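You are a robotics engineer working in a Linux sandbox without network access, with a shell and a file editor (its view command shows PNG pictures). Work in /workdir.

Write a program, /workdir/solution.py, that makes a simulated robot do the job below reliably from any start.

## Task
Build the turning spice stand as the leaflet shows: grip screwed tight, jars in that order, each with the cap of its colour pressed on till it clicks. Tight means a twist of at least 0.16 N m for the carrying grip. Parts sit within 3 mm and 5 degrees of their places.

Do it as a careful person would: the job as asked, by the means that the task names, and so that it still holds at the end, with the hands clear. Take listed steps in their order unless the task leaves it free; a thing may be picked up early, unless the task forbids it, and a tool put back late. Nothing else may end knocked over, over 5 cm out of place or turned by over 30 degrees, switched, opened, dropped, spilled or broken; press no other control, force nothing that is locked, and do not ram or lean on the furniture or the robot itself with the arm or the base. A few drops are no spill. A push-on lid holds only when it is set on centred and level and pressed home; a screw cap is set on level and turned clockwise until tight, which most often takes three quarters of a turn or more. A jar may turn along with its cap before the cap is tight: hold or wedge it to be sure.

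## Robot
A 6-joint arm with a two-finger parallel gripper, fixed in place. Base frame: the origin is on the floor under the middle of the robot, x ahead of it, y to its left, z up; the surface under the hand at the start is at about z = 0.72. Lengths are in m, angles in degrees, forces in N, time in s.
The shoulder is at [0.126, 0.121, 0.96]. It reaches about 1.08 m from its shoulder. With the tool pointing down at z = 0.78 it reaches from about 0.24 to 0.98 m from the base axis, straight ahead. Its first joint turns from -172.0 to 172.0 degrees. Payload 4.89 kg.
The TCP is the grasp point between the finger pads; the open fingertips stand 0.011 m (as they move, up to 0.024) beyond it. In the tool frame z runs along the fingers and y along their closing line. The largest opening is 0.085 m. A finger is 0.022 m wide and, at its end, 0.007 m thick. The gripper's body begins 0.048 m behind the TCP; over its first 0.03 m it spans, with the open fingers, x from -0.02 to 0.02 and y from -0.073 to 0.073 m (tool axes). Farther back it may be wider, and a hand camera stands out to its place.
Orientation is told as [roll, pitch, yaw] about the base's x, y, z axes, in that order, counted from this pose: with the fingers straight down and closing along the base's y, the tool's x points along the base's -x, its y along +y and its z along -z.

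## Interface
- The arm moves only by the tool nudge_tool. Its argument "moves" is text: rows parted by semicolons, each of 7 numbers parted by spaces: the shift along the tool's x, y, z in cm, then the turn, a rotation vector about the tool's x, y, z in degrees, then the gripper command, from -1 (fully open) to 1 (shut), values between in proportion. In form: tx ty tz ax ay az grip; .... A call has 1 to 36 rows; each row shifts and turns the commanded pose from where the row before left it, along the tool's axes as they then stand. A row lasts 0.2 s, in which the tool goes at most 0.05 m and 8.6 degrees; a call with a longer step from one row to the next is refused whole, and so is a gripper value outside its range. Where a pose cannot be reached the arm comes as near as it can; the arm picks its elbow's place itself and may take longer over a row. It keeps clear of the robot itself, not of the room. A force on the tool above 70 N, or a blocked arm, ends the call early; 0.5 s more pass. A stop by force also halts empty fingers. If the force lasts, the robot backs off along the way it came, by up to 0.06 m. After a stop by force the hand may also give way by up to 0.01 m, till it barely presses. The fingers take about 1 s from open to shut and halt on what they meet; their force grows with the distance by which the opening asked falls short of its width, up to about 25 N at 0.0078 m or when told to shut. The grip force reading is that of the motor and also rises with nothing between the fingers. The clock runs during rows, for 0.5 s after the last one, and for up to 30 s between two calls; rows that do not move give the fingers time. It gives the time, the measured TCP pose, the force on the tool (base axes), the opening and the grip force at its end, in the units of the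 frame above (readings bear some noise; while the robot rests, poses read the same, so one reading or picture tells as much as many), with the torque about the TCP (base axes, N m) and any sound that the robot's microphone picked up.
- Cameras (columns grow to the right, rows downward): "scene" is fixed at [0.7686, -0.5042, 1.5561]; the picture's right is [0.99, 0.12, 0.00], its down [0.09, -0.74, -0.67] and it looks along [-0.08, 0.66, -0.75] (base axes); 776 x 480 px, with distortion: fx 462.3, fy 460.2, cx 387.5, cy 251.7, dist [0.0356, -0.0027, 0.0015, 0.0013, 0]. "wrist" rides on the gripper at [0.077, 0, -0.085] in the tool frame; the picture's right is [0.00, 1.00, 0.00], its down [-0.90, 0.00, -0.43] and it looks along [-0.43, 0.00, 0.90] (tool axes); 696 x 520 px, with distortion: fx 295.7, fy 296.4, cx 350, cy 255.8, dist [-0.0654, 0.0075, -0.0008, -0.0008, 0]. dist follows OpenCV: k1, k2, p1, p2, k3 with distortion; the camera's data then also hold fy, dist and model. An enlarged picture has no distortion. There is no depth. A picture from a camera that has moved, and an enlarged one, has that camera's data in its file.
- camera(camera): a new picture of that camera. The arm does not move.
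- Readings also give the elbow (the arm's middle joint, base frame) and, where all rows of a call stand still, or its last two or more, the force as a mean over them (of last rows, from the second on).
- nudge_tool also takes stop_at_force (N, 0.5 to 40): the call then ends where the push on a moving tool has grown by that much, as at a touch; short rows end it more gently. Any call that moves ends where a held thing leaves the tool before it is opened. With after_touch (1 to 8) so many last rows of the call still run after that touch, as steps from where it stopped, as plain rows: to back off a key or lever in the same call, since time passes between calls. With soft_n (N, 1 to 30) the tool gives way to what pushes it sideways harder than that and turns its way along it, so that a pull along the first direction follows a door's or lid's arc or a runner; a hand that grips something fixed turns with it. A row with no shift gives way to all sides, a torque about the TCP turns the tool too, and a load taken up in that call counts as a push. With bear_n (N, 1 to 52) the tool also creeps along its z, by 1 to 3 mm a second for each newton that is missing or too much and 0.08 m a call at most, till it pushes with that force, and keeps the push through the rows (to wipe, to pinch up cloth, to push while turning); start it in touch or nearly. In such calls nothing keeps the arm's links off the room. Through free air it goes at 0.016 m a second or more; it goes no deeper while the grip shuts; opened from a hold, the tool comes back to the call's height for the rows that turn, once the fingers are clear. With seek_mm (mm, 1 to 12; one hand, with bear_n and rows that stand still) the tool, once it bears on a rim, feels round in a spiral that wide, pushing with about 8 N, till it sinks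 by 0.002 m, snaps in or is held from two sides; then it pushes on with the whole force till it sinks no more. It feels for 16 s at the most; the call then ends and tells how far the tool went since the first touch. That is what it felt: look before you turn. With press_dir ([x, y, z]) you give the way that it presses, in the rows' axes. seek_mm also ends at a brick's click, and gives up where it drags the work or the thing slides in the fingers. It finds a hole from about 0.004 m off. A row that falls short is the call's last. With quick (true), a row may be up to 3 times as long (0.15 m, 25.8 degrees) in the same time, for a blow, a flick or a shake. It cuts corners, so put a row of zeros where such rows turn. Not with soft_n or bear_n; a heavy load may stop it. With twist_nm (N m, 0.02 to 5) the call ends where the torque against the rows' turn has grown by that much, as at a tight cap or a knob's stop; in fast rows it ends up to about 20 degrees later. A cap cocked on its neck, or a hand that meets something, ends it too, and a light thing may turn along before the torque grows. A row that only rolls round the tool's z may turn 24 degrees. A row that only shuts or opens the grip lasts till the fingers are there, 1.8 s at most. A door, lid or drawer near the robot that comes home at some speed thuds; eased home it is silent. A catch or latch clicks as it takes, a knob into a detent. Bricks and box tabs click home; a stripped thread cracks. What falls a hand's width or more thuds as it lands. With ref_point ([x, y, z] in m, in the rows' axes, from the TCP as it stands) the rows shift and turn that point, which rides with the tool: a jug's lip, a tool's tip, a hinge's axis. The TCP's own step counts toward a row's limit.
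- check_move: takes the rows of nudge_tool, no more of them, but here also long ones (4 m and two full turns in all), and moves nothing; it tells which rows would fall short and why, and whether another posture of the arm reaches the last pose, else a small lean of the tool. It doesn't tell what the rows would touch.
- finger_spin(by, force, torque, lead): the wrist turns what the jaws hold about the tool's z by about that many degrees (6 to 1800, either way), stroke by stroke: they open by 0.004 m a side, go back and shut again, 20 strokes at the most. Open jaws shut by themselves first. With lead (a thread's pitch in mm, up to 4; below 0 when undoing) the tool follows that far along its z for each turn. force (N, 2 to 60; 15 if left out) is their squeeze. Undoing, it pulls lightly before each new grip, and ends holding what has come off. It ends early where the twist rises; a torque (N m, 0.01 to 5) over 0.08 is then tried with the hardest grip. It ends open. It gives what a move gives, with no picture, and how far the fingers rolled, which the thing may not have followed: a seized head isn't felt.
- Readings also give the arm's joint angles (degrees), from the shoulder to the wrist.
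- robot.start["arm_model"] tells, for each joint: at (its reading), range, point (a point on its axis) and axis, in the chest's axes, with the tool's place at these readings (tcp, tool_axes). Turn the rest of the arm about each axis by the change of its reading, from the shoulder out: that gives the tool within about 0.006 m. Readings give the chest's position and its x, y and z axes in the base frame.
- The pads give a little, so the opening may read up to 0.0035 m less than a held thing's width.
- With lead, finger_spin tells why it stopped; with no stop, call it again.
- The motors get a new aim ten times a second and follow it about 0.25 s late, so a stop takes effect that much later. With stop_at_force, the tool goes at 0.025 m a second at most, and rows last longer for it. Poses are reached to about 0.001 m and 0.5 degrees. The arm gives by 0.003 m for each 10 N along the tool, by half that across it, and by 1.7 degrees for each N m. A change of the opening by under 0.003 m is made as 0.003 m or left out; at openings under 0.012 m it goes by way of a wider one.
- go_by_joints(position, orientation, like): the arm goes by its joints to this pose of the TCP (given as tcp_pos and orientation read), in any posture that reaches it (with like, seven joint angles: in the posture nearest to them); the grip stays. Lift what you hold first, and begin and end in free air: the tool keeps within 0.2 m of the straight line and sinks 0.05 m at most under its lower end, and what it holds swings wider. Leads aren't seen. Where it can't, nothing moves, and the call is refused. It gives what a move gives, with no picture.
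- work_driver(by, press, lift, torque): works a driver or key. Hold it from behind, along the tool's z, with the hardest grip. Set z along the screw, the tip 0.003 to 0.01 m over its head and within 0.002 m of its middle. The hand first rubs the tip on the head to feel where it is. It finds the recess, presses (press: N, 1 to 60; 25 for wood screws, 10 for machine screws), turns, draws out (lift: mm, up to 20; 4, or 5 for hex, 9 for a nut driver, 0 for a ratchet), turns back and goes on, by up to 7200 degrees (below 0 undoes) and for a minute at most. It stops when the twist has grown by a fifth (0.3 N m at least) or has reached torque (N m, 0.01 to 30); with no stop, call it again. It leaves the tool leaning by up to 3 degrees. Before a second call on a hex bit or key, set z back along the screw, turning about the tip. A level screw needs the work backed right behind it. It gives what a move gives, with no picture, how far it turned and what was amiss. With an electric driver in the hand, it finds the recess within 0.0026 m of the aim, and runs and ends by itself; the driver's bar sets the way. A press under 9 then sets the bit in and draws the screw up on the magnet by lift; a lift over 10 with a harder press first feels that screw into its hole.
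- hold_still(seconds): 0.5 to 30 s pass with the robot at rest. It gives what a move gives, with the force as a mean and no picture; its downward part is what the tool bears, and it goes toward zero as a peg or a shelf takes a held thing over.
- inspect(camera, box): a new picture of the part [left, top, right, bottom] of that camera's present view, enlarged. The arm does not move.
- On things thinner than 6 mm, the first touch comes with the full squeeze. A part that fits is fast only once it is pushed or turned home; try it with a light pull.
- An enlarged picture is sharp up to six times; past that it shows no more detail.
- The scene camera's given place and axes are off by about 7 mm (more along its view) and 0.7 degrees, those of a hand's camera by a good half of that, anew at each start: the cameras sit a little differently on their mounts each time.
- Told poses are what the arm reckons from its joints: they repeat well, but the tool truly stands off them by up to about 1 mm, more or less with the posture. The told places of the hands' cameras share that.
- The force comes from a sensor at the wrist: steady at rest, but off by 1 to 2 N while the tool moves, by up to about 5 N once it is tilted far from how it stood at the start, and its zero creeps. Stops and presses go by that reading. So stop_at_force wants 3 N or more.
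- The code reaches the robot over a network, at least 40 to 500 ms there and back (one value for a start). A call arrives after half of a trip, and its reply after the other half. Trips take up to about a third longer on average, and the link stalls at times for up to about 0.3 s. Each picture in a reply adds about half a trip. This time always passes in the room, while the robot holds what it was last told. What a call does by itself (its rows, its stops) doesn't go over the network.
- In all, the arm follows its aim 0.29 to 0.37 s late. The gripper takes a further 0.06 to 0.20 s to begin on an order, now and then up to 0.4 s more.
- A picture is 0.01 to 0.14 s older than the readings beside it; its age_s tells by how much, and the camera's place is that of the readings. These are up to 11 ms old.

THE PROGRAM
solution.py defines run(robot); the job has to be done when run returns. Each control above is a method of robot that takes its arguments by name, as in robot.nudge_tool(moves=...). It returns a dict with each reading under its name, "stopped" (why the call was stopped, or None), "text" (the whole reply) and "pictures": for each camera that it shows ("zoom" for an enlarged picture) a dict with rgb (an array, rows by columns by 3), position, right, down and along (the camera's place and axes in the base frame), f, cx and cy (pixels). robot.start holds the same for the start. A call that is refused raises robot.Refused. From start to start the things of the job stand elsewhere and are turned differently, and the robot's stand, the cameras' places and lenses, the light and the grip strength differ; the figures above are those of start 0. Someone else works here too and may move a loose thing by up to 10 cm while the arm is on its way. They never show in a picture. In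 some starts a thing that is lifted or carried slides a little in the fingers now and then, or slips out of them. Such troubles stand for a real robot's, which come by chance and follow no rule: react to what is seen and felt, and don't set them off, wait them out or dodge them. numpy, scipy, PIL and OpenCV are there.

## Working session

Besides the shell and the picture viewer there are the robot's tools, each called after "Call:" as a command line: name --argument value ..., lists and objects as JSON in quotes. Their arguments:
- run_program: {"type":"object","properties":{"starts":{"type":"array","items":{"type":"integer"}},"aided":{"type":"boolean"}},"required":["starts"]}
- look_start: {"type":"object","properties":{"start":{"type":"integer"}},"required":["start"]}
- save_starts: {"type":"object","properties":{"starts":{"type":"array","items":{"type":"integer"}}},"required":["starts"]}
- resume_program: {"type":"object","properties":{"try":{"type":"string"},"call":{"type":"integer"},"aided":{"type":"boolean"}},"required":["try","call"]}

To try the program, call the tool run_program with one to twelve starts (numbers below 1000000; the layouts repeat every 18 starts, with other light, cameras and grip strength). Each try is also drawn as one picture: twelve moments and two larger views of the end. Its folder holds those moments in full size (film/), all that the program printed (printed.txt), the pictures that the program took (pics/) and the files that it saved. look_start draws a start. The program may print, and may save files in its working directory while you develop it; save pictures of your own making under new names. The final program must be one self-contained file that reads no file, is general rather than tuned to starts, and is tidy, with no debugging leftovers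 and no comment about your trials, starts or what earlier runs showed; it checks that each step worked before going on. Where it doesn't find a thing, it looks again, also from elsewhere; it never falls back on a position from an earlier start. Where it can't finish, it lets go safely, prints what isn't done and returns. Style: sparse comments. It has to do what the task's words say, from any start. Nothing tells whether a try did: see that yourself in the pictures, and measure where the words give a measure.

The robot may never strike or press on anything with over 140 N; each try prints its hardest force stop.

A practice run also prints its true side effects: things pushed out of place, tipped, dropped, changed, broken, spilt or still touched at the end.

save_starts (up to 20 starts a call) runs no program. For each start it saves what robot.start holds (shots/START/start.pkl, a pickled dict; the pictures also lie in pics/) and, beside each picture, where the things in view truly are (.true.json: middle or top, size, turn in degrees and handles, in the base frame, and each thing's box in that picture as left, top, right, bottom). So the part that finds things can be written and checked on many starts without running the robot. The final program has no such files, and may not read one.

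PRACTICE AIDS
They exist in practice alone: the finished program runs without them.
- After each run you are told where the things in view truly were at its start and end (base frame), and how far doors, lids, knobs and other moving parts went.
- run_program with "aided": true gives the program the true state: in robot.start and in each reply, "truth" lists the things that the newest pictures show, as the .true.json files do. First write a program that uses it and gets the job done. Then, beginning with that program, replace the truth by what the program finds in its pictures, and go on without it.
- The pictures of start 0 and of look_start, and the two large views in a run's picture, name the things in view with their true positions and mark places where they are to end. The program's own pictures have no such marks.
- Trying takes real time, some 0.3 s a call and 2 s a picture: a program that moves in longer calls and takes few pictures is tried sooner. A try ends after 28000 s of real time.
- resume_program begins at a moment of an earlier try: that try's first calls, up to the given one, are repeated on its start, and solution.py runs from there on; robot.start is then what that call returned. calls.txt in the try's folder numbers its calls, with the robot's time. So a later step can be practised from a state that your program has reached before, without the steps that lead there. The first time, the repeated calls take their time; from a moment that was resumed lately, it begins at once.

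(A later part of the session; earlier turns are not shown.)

```bash
cd /workdir && cat src/h_handle.py
```

```text
# ---------------------------------------------------------------- picking up and putting down

# `span` is the width between the shut fingers, `wide` the width that the open ones have to pass.
Grasp = collections.namedtuple("Grasp", "cost p axes span wide rest opening back", defaults=(None, None))
AS_IT_IS, STANDING, LAID = 0, 25, 70  # how a gripped thing can be put down, valued by the work that follows
SLANTS = (0, 12, 20, 28, 35, 40, 45, 50, 55, 62, 70, 80, 90, 100, 110, 118, 125, 130, 135, 140, 145)


def upward(held, rest):
    """The direction in the tool's frame that points up when the held thing stands or lies."""
    return unit(held.axis * held.axis[2] - UP) if rest == LAID else held.axis


def way_to_rest(held):
    """Whether the hand can stand the thing on the table, or only lay it down; None if neither."""
    points = hand_points(held.shape.width)
    for rest in (STANDING, LAID):
        up = upward(held, rest)
        heights = (points - held.middle) @ up + rest_height(held.shape, UP * (up @ held.axis))
        if angle(up, -UP) < 64 and (heights > np.where(points[:, 2] > 0, 0.0005, 0.004)).all():
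            return rest
    return None


def grasps_across(thing):
    shape, (first, second) = thing.shape, across(thing.axis)
    for slant, sign, (rank, (height, depth)) in itertools.product(SLANTS, (1, -1), enumerate(shape.holds)):
        if (slant == 0 and sign < 0) or (depth > 0.01 and slant > 0):
            continue
        axis = np.array([-sign * np.sin(np.radians(slant)), 0, -np.cos(np.radians(slant))])
        held = thing.moved(UP * (finger_reach(shape.width) - depth) - height * axis, axis)
        rest = way_to_rest(held) if slant else AS_IT_IS
        if rest is None or distance_to(held, hand_points(shape.width + 0.008)).min() < 0.002:
            continue
        for side in np.radians(np.arange(0, 360, 7.5)):
            axes = tool_axes(-thing.axis, sign * (np.cos(side) * first + np.sin(side) * second)) @ swing(axis, -UP)
            tilt = max(angle(axes[:, 2], -UP), angle(upward(held, rest), -UP))
            if tilt < 64:
                p = thing.foot - axes @ held.foot
                yield Grasp(rest + 0.3 * tilt + 4 * rank, p, axes, shape.width, shape.width, rest)


def grasps_by_the_ends(thing):
    """For a thing that lies too near a wall for a finger to get between."""
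    if abs(thing.tilt - 90) > 25:
        return
    span, down, skin = thing.shape.height, unit(thing.axis * thing.axis[2] - UP), thing.skin() - thing.middle
    for lean, pitch, sign in itertools.product(range(-50, 51, 5), (0, 8, -8, 16, -16), (1, -1)):
        z = turn(thing.axis * np.radians(lean)) @ down
        axes = tool_axes(z, sign * np.cross(thing.axis, z)) @ turn([np.radians(pitch), 0, 0])
        wide = np.ptp(skin @ axes[:, 1])
        for depth, aside in itertools.product((0.008, 0.004, 0.0), (0, 0.005, -0.005)):
            if wide < MAX_OPENING - 0.006:
                p = thing.middle + axes @ [aside, 0, depth - finger_reach(span)]
                cost = LAID + 30 + 0.2 * abs(lean) + abs(pitch) + 1000 * (abs(aside) - depth)
                yield Grasp(cost, p, axes, span, wide, LAID)


def alike(a, b):
    _, y, z = (a.axes * b.axes).sum(axis=0)
    return norm(a.p - b.p) < 0.015 and abs(y) > 0.85 and z > 0.97


class Handler(Lookout):
    """Grips the parts, and stands up or moves those that cannot be fitted as they lie."""

    def holding(self):
        """The held thing as it stands in the room."""
        return self.held.moved(self.arm.p + self.arm.axes @ self.held.foot, self.arm.axes @ self.held.axis)

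    def plan_grasp(self, thing):
        others, best = self.obstacles(thing), None
        for grasp in sorted([*grasps_across(thing), *grasps_by_the_ends(thing)], key=lambda grasp: grasp.cost):
            cost, p, axes, span = grasp[:4]
            if best and cost > best.cost:
                break
            z = axes[:, 2]
            back = max(0.06, finger_reach(span) + 0.025 - ((thing.skin() - p) @ z).min())
            roll = self.arm.roll_to(p, axes)
            if roll is None or self.arm.roll_to(p - back * z, axes) is None:
                continue
            sight = np.linspace(thing.middle, p - back * z + axes @ CAMERA, 12)[3:]
            cost += 0.01 * roll + 500 * max(0.0, 0.02 - self.station.distance(sight, others).min())
            cost += max(0.0, 18 - self.arm.model.joints(p, axes)[2])
            cost += 30 * sum(alike(grasp, other) for other in self.failed_grasps)
            way = [(p - s * z, axes) for s in np.linspace(0, back, 5)]
            pads = np.vstack(hand_parts(round(span * 1000))[:4])
            for gap, extra in ((0.008, 0), (0.005, 4), (0.0035, 10)):
                opening = min(grasp.wide + 2 * gap, MAX_OPENING)
                room = self.room(way, np.vstack([hand_points(opening), pads]), others).min()
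                total = cost + extra + np.interp(room, (-0.003, 0.0, 0.001, 0.008, 0.02), (250, 150, 30, 1.2, 0))
                if room > -0.003 and (best is None or total < best.cost):
                    best = grasp._replace(cost=total, opening=opening, back=back)
                if room > 0.007 or room < -0.012:
                    break
        if best is None:
            raise Trouble(f"no way to grip the {thing.name}")
        return best

    def pick(self, thing, grasp):
        """Grips the thing if it is still there."""
        axes, z = grasp.axes, grasp.axes[:, 2]
        self.failed_grasps.append(grasp)
        self.arm.opening = grasp.opening
        self.travel((grasp.p - grasp.back * z, axes))
        seen = thing.moved(thing.foot, thing.axis)
        view = self.look_closely(thing.middle, thing.shape.size + 0.008)
        pull = resting(seen) if thing.upright else staying(seen, 0.0001, 0.003, unit(seen.middle - view.eye))
        if score(seen, [view], pull) < SEEN or norm(seen.middle - thing.middle) > 0.005 or wrong_way_up(seen, [view]):
            return False
        p = grasp.p + seen.middle - thing.middle
        thing.foot = thing.foot + seen.middle - thing.middle
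        self.arm.go((p - (grasp.back - 0.01) * z, axes))
        self.arm.go((p, axes), step=0.005, stop_at_force=7)
        if norm(self.arm.p - p) > 0.003:
            raise Trouble(f"the fingers met something on the way to the {thing.name}")
        self.arm.set_opening(0.0)
        if not grasp.span - 0.007 < self.arm.width < grasp.wide + 0.003:
            self.arm.set_opening(grasp.opening)
            raise Trouble(f"the fingers missed the {thing.name}")
        self.carried, self.span, self.failed_grasps = thing, grasp.span, []
        self.note_held(thing)
        thing.foot = None
        return True

    def note_held(self, seen):
        """Keeps the thing's pose in the tool's frame; the pads centre it."""
        middle, axis = self.arm.axes.T @ (seen.middle - self.arm.p), self.arm.axes.T @ seen.axis
        axis = unit(axis * ([1, 0, 1] if self.span == seen.shape.width else [0, 1, 0]))
        self.held = seen.moved(middle * [1, 0, 1] - axis * seen.shape.height / 2, axis)

    def has_slipped_out(self):
        return self.arm.width < self.span - 0.009

    def check_hold(self):
        if self.has_slipped_out():
            raise Trouble(f"the {self.held.name} slipped out")

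    def measure_held(self):
        """Sees how the thing sits in the fingers: as it was gripped, slid, or turned."""
        self.check_hold()
        (x, y, z), tied = self.arm.axes.T, self.holding()
        view = self.look_closely(tied.middle, tied.shape.size + 0.012)
        centre, sideways = self.arm.p @ y, np.cross(y, tied.axis)

        def guess(leans):
            grid = np.array(list(itertools.product(np.arange(-8, 8.1, 1.5), np.arange(-3, 16, 1.5), leans)))
            middles = tied.middle + (grid[:, :1] * x + grid[:, 1:2] * z) / 1000
            axes = np.cos(np.radians(grid[:, 2:])) * tied.axis + np.sin(np.radians(grid[:, 2:])) * sideways
            best = (likeness(tied, middles, axes, [view], 0.0015) - np.abs(grid) @ (0.01, 0.005, 0.005)).argmax()
            return tied.moved(middles[best] - axes[best] * tied.shape.height / 2, axes[best])

        def rate(pose, slide, lean):
            depth, square = pose.middle @ z, np.cross(y, pose.axis)
            merit = score(pose, [view], lambda t: [keep_at(t, y, centre, 0.0002), keep_square(t, y, 0.002),
                                                   keep_at(t, z, depth, slide), keep_square(t, square, lean)])
            return merit, pose

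        options = (rate(tied.moved(tied.foot, tied.axis), 0.00005, 0.0005), rate(guess([0]), 0.003, 0.003),
                   rate(guess(range(-24, 25, 4)), 0.003, 0.05))
        merit, seen = options[np.argmax(np.subtract([merit for merit, _ in options], (0, 0.07, 0.2)))]
        if merit < SEEN:
            raise Trouble(f"the {tied.name} is not to be seen in the fingers")
        self.note_held(seen)

    def pose_for(self, foot, side):
        """The pose that has the held thing upright on this spot, the camera towards the side."""
        axes = hanging(side) @ swing(self.held.axis, -UP)
        return foot - axes @ self.held.foot, axes

    def resting_pose(self, spot, side, rest):
        up = upward(self.held, rest)
        axes = hanging(side) @ swing(up, -UP)
        middle = spot + UP * rest_height(self.held.shape, axes @ self.held.axis)
        return middle - axes @ self.held.middle, axes

    def plan_rest(self, rest, unknown=()):
        """A free, level spot for the held thing, and the side for the camera there."""
        shape, things, best = self.held.shape, [*self.obstacles(), *unknown], (np.inf, None, None)
        grid = itertools.product(np.arange(-0.45, 0.4, 0.03), (-0.23, -0.2, -0.17, -0.06, -0.03, 0, 0.03, 0.06, 0.09))
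        spots = np.array([self.station.place(x, y, BOARD_Z if y > BOARD[2] else TABLE_Z) for x, y in grid])
        edge = np.abs(outside(self.station.local(spots), BOARD)) - shape.size
        space = np.min([distance_to(thing, at_height(spots, thing.middle[2]))
                        for thing in things + self.station.pegs()], axis=0) - shape.size
        space = np.minimum(space, np.linalg.norm(self.station.local(spots), axis=1) - 0.125 - shape.size)
        costs = (np.linalg.norm(spots - self.arm.p, axis=1) + 8 * np.maximum(0.07 - space, 0)
                 + 8 * np.maximum(0.02 - edge, 0) + 3 * np.maximum(np.linalg.norm(spots[:, :2], axis=1) - 0.85, 0))
        points = hand_points(min(self.span + 0.016, MAX_OPENING))
        for i in [i for i in np.argsort(costs) if space[i] > 0.005 and edge[i] > -0.03][:40]:
            for side in range(0, 360, 20) if costs[i] < best[0] else ():
                p, axes = self.resting_pose(spots[i], side, rest)
                way = [(p, axes), (p + 0.03 * UP, axes), (p - 0.06 * axes[:, 2], axes)]
                if rest == LAID:
                    regrip = tool_axes(-0.85 * axes @ self.held.axis - UP, UP)
                    way += [(spots[i] + 0.04 * UP - back * regrip[:, 2], regrip) for back in (0.0, 0.06)]
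                rolls = [self.arm.roll_to(*pose) for pose in way]
                if None not in rolls:
                    room = self.room([(q + 0.006 * UP, axes) for q, _ in way], points, things).min()
                    cost = costs[i] + 0.0005 * rolls[0] + 30 * max(0.0, 0.02 - room)
                    if room > 0.004 and cost < best[0]:
                        best = cost, spots[i], side
        if best[1] is None:
            raise Trouble(f"no room to put the {self.held.name} down")
        return best[1:]

    def set_aside(self, rest):
        """Puts the held thing down; where it meets something too early, it tries another spot first."""
        unknown = []
        while True:
            spot, side = self.plan_rest(rest, unknown)
            self.travel(self.resting_pose(spot + 0.035 * UP, side, rest))
            if self.span == self.held.shape.width:
                with contextlib.suppress(Trouble):
                    self.measure_held()
            self.check_hold()
            self.arm.go(self.resting_pose(spot + 0.015 * UP, side, rest), step=0.005, stop_at_force=4)
            if not self.arm.reply["stopped"]:
                self.arm.go(self.resting_pose(spot - 0.01 * UP, side, rest), step=0.002, stop_at_force=4)
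            self.check_hold()
            put = self.holding()
            if unknown or put.middle[2] - rest_height(put.shape, put.axis) < spot[2] + 0.01:
                break
            unknown.append(Thing("something", JAR, foot=spot))
            self.arm.go((self.arm.p + 0.05 * UP, self.arm.axes))
        thing = self.let_go(0.016)
        if rest == STANDING:
            thing.foot, thing.axis = at_height(put.foot, spot[2]), UP

    def let_go(self, gap):
        """Opens the fingers by the gap and draws them off the thing."""
        thing, put = self.carried, self.holding()
        thing.foot, thing.axis = put.foot, put.axis
        self.carried = self.held = None
        self.arm.set_opening(min(self.span + gap, MAX_OPENING))
        p, axes = self.arm.p, self.arm.axes
        back = finger_reach(self.arm.width) + 0.012 - ((thing.skin() - p) @ axes[:, 2]).min()
        self.arm.go((p - max(back, 0.02) * axes[:, 2], axes), step=0.012)
        return thing

    def fetch(self, thing, any_way=False):
        """Gets the thing into the hand, upright along the fingers unless any way will do."""
        if thing.foot is None:
            raise Trouble(f"the {thing.name} has not been found")
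        known = self.stands_plainly(thing)
        for _ in range(7):
            if not known:
                self.locate(thing)
            grasp = self.plan_grasp(thing)
            if not self.pick(thing, grasp):
                self.locate(thing, moved=known)
                known = True
            elif grasp.rest == AS_IT_IS or any_way:
                return
            else:
                self.set_aside(grasp.rest)
                known = grasp.rest == STANDING
        raise Trouble(f"the {thing.name} could not be taken up")
```

```bash
cd /workdir && cat src/i_job.py
```

```text
# ---------------------------------------------------------------- the job

# Clockwise from above, as on the leaflet.
JARS = (("toothpick", "blue"), ("ginger", "orange"), ("thyme", "green"), ("curry", "yellow"),
        ("chilli", "red"), ("pepper", "black"), ("salt", "white"))
STACK = (("lower washer", WASHER), ("ball ring", BALL_RING), ("upper washer", WASHER),
         ("turntable", TURNTABLE), ("brass collar", COLLAR))
PALM, ATTEMPTS = 0.049, 14
TORQUE, THREAD_PITCH = 0.25, 1.25


def heard_click(reply):
    return any(line.startswith("heard") and ("snap" in line or "click" in line) for line in reply["text"].split("\n"))


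class Builder(Handler):
    """The steps of the leaflet, each with its check."""

    def __init__(self, robot):
        super().__init__(robot)
        self.stack = [Thing(name, shape) for name, shape in STACK]
        self.grip = Thing("carrying grip", GRIP)
        self.jars = [Thing(f"{name} jar", JAR, colour) for name, colour in JARS]
        self.caps = [Thing(f"{colour} cap", CAP, colour) for _, colour in JARS]
        self.things = [*self.stack, self.grip, *self.jars, *self.caps]
        self.turned = 0.0
        self.rounds = 0

    def on_post(self, z):
        return at_height(self.station.base.foot, z)

    def seat(self, thing):
        """Where the thing's foot belongs."""
        if thing in self.jars or thing in self.caps:
            index = [colour for _, colour in JARS].index(thing.colour)
            z = DECK_Z + (CAP_SEAT if thing.shape is CAP else 0.0)
            return self.on_post(z) + PITCH * heading(self.turned - index * 360 / len(JARS))
        return self.on_post(STACK_Z + sum(part.shape.height for part in self.things[:self.things.index(thing)]))

    def mark_built(self, thing):
        thing.foot, thing.axis, thing.built = self.seat(thing), UP, True

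    def best_side(self, foot, wanted, gap):
        """The heading for the camera, near the wanted one, that leaves the hand most room at this seat."""
        points, options = hand_points(self.held.shape.width + gap), []
        for change in range(-90, 91, 6):
            way = [self.pose_for(foot + rise * UP, wanted + change) for rise in (0.0, 0.03, 0.07, 0.11)]
            if all(self.arm.model.joints(*pose, margin=7.0) is not None for pose in way):
                room = self.room(way, points, self.obstacles()).min()
                options.append((min(room, 0.007) - 4e-5 * abs(change), wanted + change))
        if not options:
            raise Trouble(f"the place of the {self.held.name} is out of reach")
        return max(options)[1]

    def hover(self, foot, side):
        self.travel(self.pose_for(foot, side))
        self.measure_held()
        if angle(self.held.axis, -UP) > 10:
            raise Trouble(f"the {self.held.name} has turned in the fingers")

    def lower(self, entry, depth, side, force=6):
        """Aims the held thing just over the entry and lowers it till it bears. Returns its foot's height."""
        self.arm.go(self.pose_for(entry + 0.012 * UP, side), step=0.012, pause=1)
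        self.arm.go(self.pose_for(entry + 0.004 * UP, side), pause=1)
        self.check_hold()
        self.arm.go(self.pose_for(at_height(entry, depth), side), step=0.003, stop_at_force=force)
        self.check_hold()
        return self.holding().foot[2]

    def feel_in(self):
        self.arm.send([], 3, bear_n=8, seek_mm=4)
        self.check_hold()
        return self.holding().foot[2]

    def seen_on_post(self, thing, rises=(0.0,)):
        """How far over its seat the thing sits on the post, or None if it is not seen there."""
        seat = self.seat(thing)
        offset = (0.19 + thing.shape.radius) * unit(UP + 0.75 * heading(self.station.yaw - 90))
        views = [self.look_from(seat + UP * thing.shape.height / 2, offset)]

        def round_post(t):
            return [keep_at(t, way, seat @ way, 0.0002) for way in self.station.axes] + keep_upright(t, 0.02)

        poses = [thing.moved(seat + rise * UP, UP) for rise in rises]
        merit, seen = max(((score(pose, views, round_post), pose) for pose in poses), key=lambda entry: entry[0])
        return seen.foot[2] - seat[2] if merit > IN_PLACE and seen.tilt < 5 else None

    def is_home(self, thing):
        """Looks whether the thing sits in its place."""
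        if thing.shape in (JAR, CAP):
            return self.is_on_stand(thing, self.look_at_stand(thing))
        rise = self.seen_on_post(thing)
        return rise is not None and abs(rise) < 0.0025

    def is_on_stand(self, thing, views):
        """Whether these pictures, or else a closer one, show the jar or cap in its place."""
        seat = self.seat(thing)
        offset = 0.22 * unit(UP + 0.3 * unit(flat(seat - self.station.base.foot)))
        return self.shown_in_place(thing, views) or self.shown_in_place(thing, [self.look_from(seat, offset)])

    def shown_in_place(self, thing, views):
        """Weighs the bare jar's top against the cap; a jar also counts where it is under its cap."""
        merits, foot = [], at_height(self.seat(thing), DECK_Z)
        for shape, height in ((JAR_TOP, JAR.height - JAR_TOP.height), (CAP, CAP_SEAT)):
            top = Thing("top", shape, thing.colour, foot + height * UP)
            merits.append(score(top, views, resting(top)) * (norm(flat(top.foot - foot)) < 0.004))
        return max(merits) > IN_PLACE and (thing.shape is JAR or merits[1] > merits[0])

    def clear_the_post(self):
        """Moves away what would be under the turntable."""
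        for thing in self.obstacles():
            near = np.linalg.norm(self.station.local(thing.skin()), axis=1).min() < TURNTABLE.radius + 0.012
            if near and not thing.built and thing.shape is not TURNTABLE:
                self.fetch(thing, any_way=True)
                self.set_aside(way_to_rest(self.held) or STANDING)

    def thread(self, thing):
        """Puts a part of the stack over the post."""
        if thing.shape is TURNTABLE:
            self.clear_the_post()
        self.fetch(thing)
        top, seat = self.on_post(POST_TOP), self.seat(thing)
        side = self.best_side(top, self.station.yaw - 90, 0.012)
        self.hover(top + 0.016 * UP, side)
        depth = max(seat[2] - 0.003, POST_TOP + 0.003 - PALM - self.held.foot[2])
        enough = max(depth, seat[2]) + 0.008
        if self.lower(top, depth, side) > enough and self.feel_in() > enough:
            raise Trouble(f"the {thing.name} did not go over the post")
        self.let_go(0.012)
        thing.foot, thing.axis = seat, UP
        self.arm.go((at_height(self.arm.p, max(self.arm.p[2], POST_TOP + 0.035)), self.arm.axes))
        if not self.is_home(thing):
            raise Trouble(f"the {thing.name} is not on its seat")

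    def screw_on(self, grip):
        self.fetch(grip)
        top = self.on_post(POST_TOP)
        side = self.best_side(top, self.station.yaw - 90, 0.012)
        self.hover(top + 0.016 * UP, side)
        if self.lower(top, POST_TOP - 0.02, side, force=5) > POST_TOP - 0.006:
            self.feel_in()
        self.tighten(grip)

    def spin(self, way):
        """Turns the grip until the twist rises or it comes off. Returns why that ended."""
        for _ in range(5):
            reply = self.robot.finger_spin(by=1800 * way, force=20, torque=TORQUE, lead=THREAD_PITCH * way)
            if self.arm.note(reply)["stopped"]:
                break
        return reply["stopped"] or ""

    def tighten(self, grip):
        tight = "twist" in self.spin(1)
        self.let_go(0.016)
        grip.foot, grip.axis = self.seat(grip), UP
        if not (tight and self.is_home(grip)):
            raise Trouble("the grip is not tight")

    def take_up_again(self, grip):
        """Goes on with a grip that stands on the post. Returns whether it does."""
        rise = self.seen_on_post(grip, np.arange(0, 0.02, 0.004))
        if rise is None:
            return False
        grip.foot, grip.axis = self.seat(grip) + rise * UP, UP
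        if not self.pick(grip, self.plan_grasp(grip)):
            return False
        if rise > 0.0025:
            self.spin(-1)
            self.arm.set_opening(0.0)
            self.arm.go((self.arm.p + 0.03 * UP, self.arm.axes), step=0.003, stop_at_force=8)
            side = bearing(self.arm.axes[:, 0])
            self.hover(self.on_post(POST_TOP + 0.016), side)
            self.lower(self.on_post(POST_TOP), POST_TOP - 0.02, side, force=5)
            self.feel_in()
        self.tighten(grip)
        return True

    def top_of_pocket(self, index, new):
        """What is seen from above at a pocket, and the height of its foot."""
        for thing, z in ((self.caps[index], DECK_Z + CAP_SEAT), (self.jars[index], DECK_Z)):
            if thing.built or thing is new:
                return thing, z
        return Thing("pocket", POCKET), DECK_Z

    def look_at_stand(self, new=None):
        """Sees how the turntable is turned; `new` is a jar or cap that may just have come on to it."""
        views = [self.look_from(self.on_post(DECK_Z), 0.31 * UP)]
        for spread, step, slack in ((180, 1.0, 0.002), (1.5, 0.1, 0.0008)):
            turns, merit = self.turned + np.arange(-spread, spread, step), 0.0
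            for index in range(len(JARS)):
                thing, z = self.top_of_pocket(index, new)
                middles = [self.on_post(z + thing.shape.height / 2) + PITCH * heading(side)
                           for side in turns - index * 360 / len(JARS)]
                merit = merit + likeness(thing, np.array(middles), np.tile(UP, (len(turns), 1)), views, slack)
            self.turned = turns[merit.argmax()]
        for thing in self.jars + self.caps:
            if thing.built:
                self.mark_built(thing)
        return views

    def aim_at(self, target, height):
        """Looks past the held thing at its target. Returns the point at this height on the target's axis."""
        view = self.look_closely(target.middle, target.shape.size + 0.012)
        view.hide(self.holding().skin())
        expected = target.point(height)
        if score(target, [view], staying(target, 0.0002, 0.005), (0.005,) * 2 + FINE) < SEEN:
            raise Trouble("the turntable has turned")
        return at_height(target.point(height), expected[2])

    def set_jar(self, jar):
        if not any(other.built for other in self.jars):
            self.look_at_stand()
        self.fetch(jar)
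        seat = self.seat(jar)
        side = self.best_side(seat, bearing(seat - self.station.base.foot), 0.008)
        self.hover(seat + 0.07 * UP, side)
        rim = self.aim_at(Thing("pocket", POCKET, foot=seat), POCKET.height)
        centre = self.on_post(rim[2])
        rim = (rim + centre + PITCH * unit(rim - centre)) / 2
        if self.lower(rim, DECK_Z - 0.004, side, force=5) > DECK_Z + 0.004 and self.feel_in() > DECK_Z + 0.004:
            raise Trouble(f"the {jar.name} did not go into its pocket")
        self.let_go(0.008)
        if not self.is_home(jar):
            raise Trouble(f"the {jar.name} does not stand in its pocket")

    def press_cap(self, cap):
        self.fetch(cap)
        seat, jar = self.seat(cap), self.jars[self.caps.index(cap)]
        side = self.best_side(seat, bearing(seat - self.station.base.foot), 0.008)
        self.hover(jar.point(JAR.height + 0.07), side)
        lid = self.aim_at(jar.moved(jar.foot, UP), JAR.height)
        if self.lower(lid, seat[2] - 0.003, side, force=4) > lid[2] - 0.001:
            self.feel_in()
        clicked = heard_click(self.arm.reply) or heard_click(self.arm.send([], 6, bear_n=20))
        self.let_go(0.008)
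        cap.foot, cap.axis = seat, UP
        if not (clicked or self.push_home(cap)):
            raise Trouble(f"the {cap.name} did not click")
        if not self.is_home(cap):
            raise Trouble(f"the {cap.name} is not on its jar")

    def push_home(self, cap):
        """Presses a cap that lies on its jar with the shut fingertips."""
        seat = self.seat(cap)
        p = seat + UP * (CAP.height + finger_reach(0.0))
        sides = bearing(seat - self.station.base.foot) + np.array([0, 25, -25])
        axes = next(hanging(side) for side in sides if self.arm.roll_to(p, hanging(side)) is not None)
        self.travel((p + 0.03 * UP, axes))
        self.arm.set_opening(0.0)
        replies = [self.arm.go((p - 0.003 * UP, axes), step=0.003, stop_at_force=5), self.arm.send([], 8, bear_n=35)]
        self.arm.go((p + 0.03 * UP, axes), step=0.012)
        return any(heard_click(reply) for reply in replies)

    def free_the_hand(self):
        """Puts down what the hand still holds and takes the hand up out of the way."""
        if self.held and self.has_slipped_out():
            self.carried = self.held = None
        p, axes = self.arm.p, self.arm.axes
        if p[2] < POST_TOP + 0.08:
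            way = UP if self.held else -axes[:, 2]
            self.arm.go((self.within_reach(p + 0.05 * way, axes), axes), step=0.012)
        try:
            if self.held:
                self.set_aside(way_to_rest(self.held) or STANDING)
        except Trouble:
            self.let_down()

    def let_down(self):
        """As a last resort, lowers the held thing on to whatever is below and lets go."""
        if not self.has_slipped_out():
            goal = self.within_reach(at_height(self.arm.p, TABLE_Z + 0.02), self.arm.axes)
            self.arm.go((goal, self.arm.axes), step=0.005, stop_at_force=4)
        self.let_go(0.016)

    def survey(self):
        self.arm.opening = MAX_OPENING
        views = self.go_round(self.rounds)
        if not self.rounds:
            fit_yaw(self.station, views)
            find_leaflet(self.station, views)
            for view in views:
                view.hide(self.station.leaflet_corners(), 1)
        self.rounds += 1
        self.identify(views)

    def check_stand(self):
        """Caps and jars that two looks fail to show in their places count as loose again."""
        views = self.look_at_stand()
        for thing in self.jars + self.caps:
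            if thing.built and not self.is_on_stand(thing, views):
                thing.built, thing.foot = False, None

    def prefer_nearer_washer(self, thing):
        spare = self.stack[2]
        far = [np.inf if washer.foot is None else norm(washer.foot - self.seat(thing)) for washer in (thing, spare)]
        if far[1] < far[0]:
            thing.foot, thing.axis, spare.foot, spare.axis = spare.foot, spare.axis, thing.foot, thing.axis

    def finish_in_place(self, thing):
        """After a mishap the thing may sit in its place all the same. Returns whether it is now done."""
        if thing.shape is GRIP:
            return self.take_up_again(thing)
        if not self.is_home(thing):
            return False
        return thing.shape is not CAP or self.push_home(thing)

    def fit(self, thing):
        if thing.shape is WASHER:
            self.prefer_nearer_washer(thing)
        {GRIP: self.screw_on, JAR: self.set_jar, CAP: self.press_cap}.get(thing.shape, self.thread)(thing)

    def recover(self, thing):
        """Clears up after a mishap and looks afresh at what is where."""
        self.free_the_hand()
        if self.rounds and self.finish_in_place(thing):
            self.mark_built(thing)
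            return
        if self.grip.built:
            self.check_stand()
        self.survey()
        if any(thing.foot is None for thing in self.things):
            self.survey()

    def missing(self):
        return [thing for thing in self.things if not thing.built]

    def build(self):
        self.find_base()
        attempts, in_doubt = collections.Counter(), True
        while self.missing():
            thing = self.missing()[0]
            attempts[thing] += 1
            if attempts[thing] > ATTEMPTS:
                raise Trouble(f"the {thing.name} could not be fitted")
            try:
                if in_doubt:
                    self.recover(thing)
                else:
                    self.fit(thing)
                    self.mark_built(thing)
                in_doubt = False
                if not self.missing():
                    self.check_stand()
            except (Trouble, self.robot.Refused) as trouble:
                print(f"Trying again: {trouble}.")
                in_doubt = True

    def withdraw(self):
        self.face(self.station.place(0, -0.2, BOARD_Z), 0.35 * UP)
        self.arm.set_opening(MAX_OPENING)


def run(robot):
    builder = Builder(robot)
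    for step in (builder.build, builder.free_the_hand, builder.withdraw):
        try:
            step()
        except (Trouble, robot.Refused) as trouble:
            print(f"Stopped: {trouble}.")
    missing = [thing.name for thing in builder.missing()]
    print("Not done: " + ", ".join(missing) + "." if missing else "The spice stand is built.")
```

```bash
cd /workdir && cat src/f_motion.py src/b_arm.py src/c_shapes.py
```

```text
# ---------------------------------------------------------------- free ways

CAMERA = np.array([0.077, 0.0, -0.085])
SIGHT = unit([-0.14, 0.0, 1.0])
ARM_RADIUS = 0.058


def arm_spheres(elbow, fore, knuckle, wrist, z):
    left, link = unit(knuckle - fore), unit(wrist - knuckle)
    runs = [(elbow, fore, 8), (fore - 0.02 * left, knuckle, 4), (knuckle - 0.02 * link, wrist, 4),
            (wrist - 0.02 * z, wrist + 0.04 * z, 3), (elbow, elbow + 0.16 * left, 3)]
    return np.vstack([np.linspace(*run) for run in runs])


class Cell:
    """The robot in its station: what is where, what the hand holds, and which ways are free."""

    def __init__(self, robot):
        self.robot, self.arm = robot, Arm(robot)
        self.station = None
        self.mount, self.gain = np.zeros(6), None
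        self.wide = View(robot.start["pictures"]["wrist"])
        self.wide_pose = self.arm.p, self.arm.axes
        self.things = []
        self.carried = self.held = self.span = None
        self.failed_grasps = []

    def obstacles(self, *but):
        return [thing for thing in self.things if thing.foot is not None and thing not in but]

    def room(self, poses, points, things):
        """The clearance of the arm and of these points of the hand at each pose."""
        postures = [self.arm.model.solve(p, axes[:, 2]) for p, axes in poses]
        if None in postures:
            return np.full(len(poses), -1.0)
        spheres = np.array([arm_spheres(*places, axes[:, 2]) for _, axes, places in postures])
        hand = np.array([p + points @ axes.T for p, axes in poses])
        return np.min([self.station.distance(hand, things, upward=3).min(axis=1),
                       self.station.distance(spheres, things).min(axis=1) - ARM_RADIUS,
                       [self.arm.model.self_clearance(joints) for joints, _, _ in postures]], axis=0)

    def load_points(self):
        points = hand_points(self.arm.width if self.held else self.arm.opening)
        return np.vstack([points, self.held.skin()]) if self.held else points

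    def within_reach(self, p, axes):
        """The nearest place to p, towards the robot, that the hand gets to."""
        for back in np.arange(0, 0.5, 0.02):
            q = p - back * unit(flat(p))
            if self.arm.model.joints(q, axes, margin=5.0) is not None:
                return q
        return p

    def ways_out(self, pose, level):
        """Corners that lead from a pose back along the fingers, up over the level and away from the leaflet."""
        p, axes = pose
        ways = {}
        for back, lift, ahead in itertools.product((0, 0.05), (0, 0.04, 0.08, 0.14, 0.22), (0, 0.12, 0.24)):
            places = [p, p - back * axes[:, 2]]
            places.append(self.within_reach(at_height(places[-1], max(places[-1][2], level + lift)), axes))
            places.append(self.within_reach(places[-1] - ahead * self.station.axes[1], axes))
            places = places[:1] + [b for a, b in zip(places, places[1:]) if norm(b - a) > 0.001]
            ways[np.round(places, 4).tobytes()] = [(q, axes) for q in places]
        return list(ways.values())

    def route(self, goal):
        """Corners of a short, free way from here to the goal, or None."""
        start = self.arm.p, self.arm.axes
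        points, things = self.load_points(), self.obstacles()
        ends = list(zip((start[0], goal[0]), self.room([start, goal], points, things)))
        if ends[1][1] <= 0:
            return None
        level = BOARD_Z + JAR.height + 0.016 + max(-(points @ axes[2]).min() for _, axes in (start, goal))
        halfway = at_height((start[0] + goal[0]) / 2, level + 0.12)
        detours = [self.station.place(0, -0.17, level + 0.12), halfway + 0.15 * unit(flat(halfway))]
        ways = [[start, goal]] if norm(goal[0] - start[0]) < 0.03 else []
        ways += [out + middle + back[::-1] for out in self.ways_out(start, level) for back in self.ways_out(goal, level)
                 for middle in ([], *([(p, hanging(bearing(p) + 90))] for p in detours))]
        ways.sort(key=lambda way: sum(norm(b[0] - a[0]) + 0.03 for a, b in zip(way, way[1:])))
        known = {}

        def clearance(a, b):
            """The least room on a leg; near the two ends it need only be as much as they have."""
            key = np.round([*a[0], *b[0], *a[1][0], *b[1][0]], 4).tobytes()
            if key not in known:
                try:
                    poses = self.arm.line(a, b, 0.015)
                    room, places = self.room(poses, points, things), np.array([p for p, _ in poses])
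                    needed = np.min([0.1 * np.linalg.norm(places - p, axis=1) + own - 0.0015 for p, own in ends], axis=0)
                    known[key] = np.where(room > needed, 1.0, room).min()
                except Trouble:
                    known[key] = -1.0
            return known[key]

        def is_free(way, margin):
            legs = sorted(zip(way, way[1:]), key=lambda leg: leg[0][1] is not leg[1][1])
            return all(clearance(*leg) > margin for leg in legs)

        free = (way[1:] for margin in (0.012, 0.005, 0.001) for way in ways if is_free(way, margin))
        return next(filter(self.arm.can_follow, itertools.islice(free, 12)), None)

    def travel(self, *goals):
        """Goes to the first of these poses to which there is a free way."""
        way = next(filter(None, map(self.route, goals)), None)
        if way is None:
            raise NoWay("there is no free way")
        self.follow(way)

    def follow(self, way):
        reply = self.arm.go(*way, pause=1)
        if reply["stopped"] or norm(self.arm.p - way[-1][0]) > 0.01:
            raise Trouble(f"the arm did not get through ({reply['stopped'] or 'it fell short'})")

    def take(self, reply, name):
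        hand = self.arm.p, self.arm.axes, self.arm.width
        return View(reply["pictures"][name], hand, self.mount, self.gain, self.arm.offset, shaded=name == "zoom")

    def vantages(self, target, offset, side=None):
        """Free poses with the camera near `target + offset`, looking at the target."""
        points, things = self.load_points(), self.obstacles()
        side = bearing(self.arm.axes[:, 0]) if side is None else side
        homeward = unit(flat(self.station.place(0, -0.5, 0) - target))
        for shift, roll in itertools.product(np.arange(0, 1.3, 0.15), (0, 180, 30, -30, 150, -150, 60, -60, 90, -90)):
            sight = -unit(offset + shift * norm(offset) * homeward)
            axes = tool_axes(sight, heading(side + roll)) @ swing(SIGHT, UP)
            pose = target - sight * norm(offset) - axes @ CAMERA, axes
            if self.arm.model.joints(*pose, margin=6.0) is not None and self.room([pose], points, things)[0] > 0.02:
                yield pose

    def face(self, target, offset, side=None):
        self.travel(*itertools.islice(self.vantages(target, offset, side), 0, 13, 3))

    def look(self):
        return self.take(self.robot.camera(camera="wrist"), "wrist")

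    def look_closely(self, point, radius):
        """An enlarged picture of the hand's camera round this point."""
        p, axes = self.wide_pose
        point = p + axes @ (self.arm.axes.T @ (point - self.arm.p) - self.mount[:3])
        half = max(radius * self.wide.scale(point), self.wide.size[1] / 12) * self.wide.size / self.wide.size[1]
        half = np.minimum(half, self.wide.size / 2)
        centre = np.clip(self.wide.project(point), half, self.wide.size - half)
        box = [int(v) for v in (*(centre - half), *(centre + half))]
        return self.take(self.robot.inspect(camera="wrist", box=box), "zoom")


class Arm:
    """Moves the hand and keeps the latest readings."""

    def __init__(self, robot):
        self.robot = robot
        self.model = Kinematics(robot.start)
        self.offset = np.zeros(3)
        self.opening = MAX_OPENING
        self.note(robot.start)

    def note(self, reply):
        self.reply = reply
        self.p = np.array(reply["tcp_pos"], float) + self.offset
        self.axes = Rotation.from_euler("xyz", reply["orientation"], degrees=True).as_matrix() @ FINGERS_DOWN
        self.width = reply["gripper_width"]
        return reply

    def rows(self, poses):
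        grip = 1 - 2 * np.clip(self.opening, 0, MAX_OPENING) / MAX_OPENING
        rows = []
        for (p0, a0), (p1, a1) in zip([(self.p, self.axes)] + poses, poses):
            spin = Rotation.from_matrix(a0.T @ a1).as_rotvec(degrees=True)
            rows.append(" ".join(f"{v:.4f}" for v in (*a0.T @ (p1 - p0) * 100, *spin, grip)))
        return "; ".join(rows)

    def send(self, poses, pause=0, **options):
        """Runs through the poses, one row each, and then stands for `pause` rows."""
        poses = poses + [poses[-1] if poses else (self.p, self.axes)] * pause
        for first in range(0, len(poses), MAX_ROWS):
            if self.note(self.robot.nudge_tool(moves=self.rows(poses[first:first + MAX_ROWS]), **options))["stopped"]:
                break
        return self.reply

    def line(self, start, goal, step):
        """Poses along a straight line, with the roll taking the way that its joint allows."""
        (p0, a0), (p1, a1) = start, goal
        ends = [self.model.joints(*pose, margin=-1.0) for pose in (start, goal)]
        if ends[0] is None or ends[1] is None:
            raise Trouble("a pose is out of reach")
        tip = Rotation.from_matrix(swing(a0[:, 2], a1[:, 2])).as_rotvec() * (angle(a0[:, 2], a1[:, 2]) > 1e-3)
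        count = max(1, int(np.ceil(norm(p1 - p0) / step)))
        while True:
            poses = []
            for s in np.arange(1, count + 1) / count:
                p = p0 + s * (p1 - p0)
                found = self.model.solve(p, turn(s * tip) @ a0[:, 2])
                if found is None:
                    raise Trouble("the way leads out of reach")
                roll = np.radians(ends[0][5] + s * (ends[1][5] - ends[0][5]))
                poses.append((p, found[1] @ turn(UP * roll)))
            frames = [a0] + [frame for _, frame in poses]
            worst = max(norm(cv2.Rodrigues(a.T @ b)[0]) for a, b in zip(frames, frames[1:]))
            if worst < np.radians(8.0):
                return poses
            count = int(count * worst / np.radians(7.8)) + 1

    def path(self, corners, step=0.045):
        poses = []
        for start, goal in zip([(self.p, self.axes), *corners], corners):
            poses += poses[-1:] + self.line(start, goal, step)
        return poses

    def can_follow(self, corners):
        poses = self.path(corners)
        try:
            reply = self.robot.check_move(moves=self.rows(poses[::-(len(poses) // MAX_ROWS + 1)][::-1]))
        except self.robot.Refused:
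            return False
        return "short" not in reply["text"]

    def go(self, *corners, step=0.045, pause=0, **options):
        return self.send(self.path(corners, step), pause, **options)

    def set_opening(self, width):
        self.opening = width
        return self.send([], 1)

    def roll_to(self, p, axes):
        """How far the last joint has to turn for this pose, or None where that is out of reach."""
        here, there = self.model.joints(self.p, self.axes, margin=-1.0), self.model.joints(p, axes)
        if there is None:
            return None
        return 0.0 if here is None else abs(there[5] - here[5])


# ---------------------------------------------------------------- parts

class Shape:
    """A turned part. Lengths are given in mm, as (radius, height over its foot).

    `rings` are its visible edges, `paint` its coloured zones ({} for its own colour), `hull` cylinders round it.
    `holds` are ways to grip it: the height of the contact and how far the fingertips go past that."""

    def __init__(self, outline, rings, paint=(), hull=None, bore=0, perch=0, poses=(UP,), width=0, holds=()):
        self.outline, self.rings, self.holds = (np.array(a, float) / 1000 for a in (outline, rings, holds))
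        self.paint = [(low / 1000, high / 1000, colour) for low, high, colour in paint]
        self.bore, self.perch, self.width, self.poses = bore / 1000, perch / 1000, width / 1000, poses
        self.radius, self.height = self.outline.max(axis=0)
        self.size = np.hypot(self.radius, self.height / 2)
        self.reversible = len(outline) == 2
        self.hull = np.array(hull, float) / 1000 if hull else np.array([(self.radius, 0.0, self.height)])

    def radius_at(self, h):
        return np.interp(h, self.outline[:, 1], self.outline[:, 0], left=-1.0, right=-1.0)

    def in_sight(self, points, eye):
        steps = np.geomspace(0.0004, 2.2 * max(self.radius, self.height / 2), 22)
        ray = points[:, None] + unit(eye - points)[:, None] * steps[:, None]
        inside = np.hypot(ray[..., 0], ray[..., 1]) < self.radius_at(ray[..., 2]) - 0.00005
        return ~(inside & (ray[..., 2] > 5e-5) & (ray[..., 2] < self.height - 5e-5)).any(axis=1)

    def edges(self, eye, spacing):
        """Points and tangents of the edges seen from `eye`, all in the part's own frame."""
        points, tangents = [], []
        for r, h in self.rings:
            t = np.linspace(0, 2 * np.pi, int(np.clip(2 * np.pi * r / spacing, 8, 120)), endpoint=False)
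            points.append(np.column_stack([r * np.cos(t), r * np.sin(t), np.full(len(t), h)]))
            tangents.append(np.column_stack([-np.sin(t), np.cos(t), 0 * t]))
        for (r0, h0), (r1, h1) in zip(self.outline, self.outline[1:]):
            if h1 - h0 < 0.003:
                continue
            graze = (r0 + (r1 - r0) / (h1 - h0) * (eye[2] - h0)) / max(np.hypot(eye[0], eye[1]), 1e-6)
            if abs(graze) < 1:
                count = int(np.clip((h1 - h0) / spacing, 2, 40))
                s = (np.arange(count)[:, None] + 0.5) / count
                for t in np.arctan2(eye[1], eye[0]) + np.arccos(graze) * np.array([-1, 1]):
                    a, b = (np.array([r * np.cos(t), r * np.sin(t), h]) for r, h in ((r0, h0), (r1, h1)))
                    points.append(a + s * (b - a))
                    tangents.append(np.tile(unit(b - a), (count, 1)))
        points, tangents = np.vstack(points), np.vstack(tangents)
        seen = self.in_sight(points, eye)
        return points[seen], tangents[seen]


LYING = [heading(side) for side in range(0, 360, 20)]
LEANING = [unit(2 * UP + heading(side)) for side in range(0, 360, 60)]
BASE = Shape([(80, 0), (80, 8.4), (78, 9.4), (6, 14.4), (6, 88), (4, 89.5), (4, 104.5), (3, 105.5)],
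             [(80, 0.9), (79.8, 8.4), (6, 88), (3, 105.5)], hull=[(80, 0, 11), (45, 0, 15), (6, 0, 106)])
WASHER = Shape([(25, 0), (25, 4)], [(25, 0.5), (25, 3.5), (24.5, 4), (6.5, 4), (6.5, 0)], [(0, 4, "steel")],
               bore=6.5, perch=12, poses=[UP, *LEANING], width=50, holds=[(2, 6), (2, 1.2)])
BALL_RING = Shape([(25, 0), (25, 6)], [(25, 0.5), (25, 5.5), (24.5, 6), (6.5, 6), (6.5, 0)], [(0, 6, "brass")],
                  bore=6.5, perch=12, poses=[UP, *LEANING], width=50, holds=[(3, 6), (3, 2.2)])
TURNTABLE = Shape([(100, 0), (100, 8), (15, 8.01), (15, 40)],
                  [(100, 0.5), (100, 7.6), (15, 8.01), (14.8, 39.8), (6.5, 40), (6.5, 0)], [(0, 40, "grey")],
                  hull=[(100, 0, 8), (15, 0, 40)], bore=6.5, width=30, holds=[(25, 10), (28, 6)])
POCKET = Shape([(25.5, 0), (25.5, 8.3)], [(25.5, 0), (25.5, 8.3), (22.1, 8.3)], [(0, 9, "grey")], bore=22)
COLLAR = Shape([(13, 0), (13, 16)], [(13, 0.5), (13, 15.5), (12.5, 16), (6.5, 16), (6.5, 0)], [(0, 16, "brass")],
               bore=6.5, poses=[UP, *LEANING, *LYING[:9]], width=26,
               holds=[(8, 5), (9, 2), (12.5, 2.5), (3.5, 2.5)])
GRIP = Shape([(13, 0), (13, 17.8), (12.5, 17.81), (11, 26), (14.6, 43), (15, 69.5), (9, 78)],
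             [(13, 0.2), (13, 17.8), (15, 69.5), (9, 78), (5.2, 0)], [(0, 18, "brass"), (18, 78, "brown")],
             hull=[(13, 0, 34), (15, 34, 78)], bore=4, poses=[UP, *LYING],
             width=29.5, holds=[(55, 15), (54, 7), (52, 3.5)])
JAR = Shape([(19.6, 1.5), (19.6, 24), (21, 24.01), (21, 44), (21, 49.5), (17, 50), (17, 58.5), (16, 60)],
            [(19.6, 1.5), (21.1, 24), (21.1, 44), (17, 50.5), (17, 58.7), (16, 60), (1.9, 60)],
            [(24, 44, "{} label"), (51, 60, "{}")], hull=[(21, 0, 50), (17, 0, 60)], poses=[UP, -UP, *LYING],
            width=42, holds=[(38, 8), (40, 3.5), (24, 6), (12, 6)])
JAR_TOP = Shape([(17, 0), (17, 7.5), (16, 9)], [(17, 0), (17, 7.7), (16, 9), (1.9, 9)], [(0, 9, "{}")])
CAP = Shape([(21, 0), (21, 14.3), (19.5, 16)], [(21, 0.3), (21, 14.3), (19.5, 16), (18.2, 0)], [(0, 16, "{}")],
            poses=[UP, -UP, *LEANING, *LYING], width=42, holds=[(8, 5), (9, 2), (12.5, 2.5), (3.5, 2.5)])

TABLE_Z, BOARD_Z, STACK_Z, DECK_Z, POST_TOP = 0.720, 0.728, 0.746, 0.768, 0.834
PITCH, CAP_SEAT = 0.073, 0.052  # the pockets' distance from the post; a cap's foot over that of its jar


class Thing:
    """A part and where it is: the middle of its foot and the direction of its axis."""

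    def __init__(self, name, shape, colour=None, foot=None, axis=UP):
        self.name, self.shape, self.colour = name, shape, colour
        self.foot, self.axis = foot, axis
        self.built = False

    def point(self, h):
        return self.foot + h * self.axis

    @property
    def middle(self):
        return self.point(self.shape.height / 2)

    @property
    def tilt(self):
        return angle(self.axis, UP)

    @property
    def upright(self):
        return self.tilt < 0.15

    def moved(self, foot, axis):
        return Thing(self.name, self.shape, self.colour, np.array(foot, float), unit(axis))

    def turn_over(self):
        self.foot, self.axis = self.point(self.shape.height), -self.axis

    def skin(self):
        """Points on the rims of the thing's hull."""
        first, second = across(self.axis)
        rims = []
        for radius, low, high in self.shape.hull:
            t = np.linspace(0, 2 * np.pi, int(12 + 300 * radius), endpoint=False)[:, None]
            ring = radius * (np.cos(t) * first + np.sin(t) * second)
            rims += [self.point(h) + ring for h in np.linspace(low, high, int((high - low) / 0.02) + 2)]
        return np.vstack(rims)

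    def edges(self, eye, spacing):
        frame = np.column_stack([*across(self.axis), self.axis])
        points, tangents = self.shape.edges(frame.T @ (eye - self.foot), spacing)
        return self.foot + points @ frame.T, tangents @ frame.T
```

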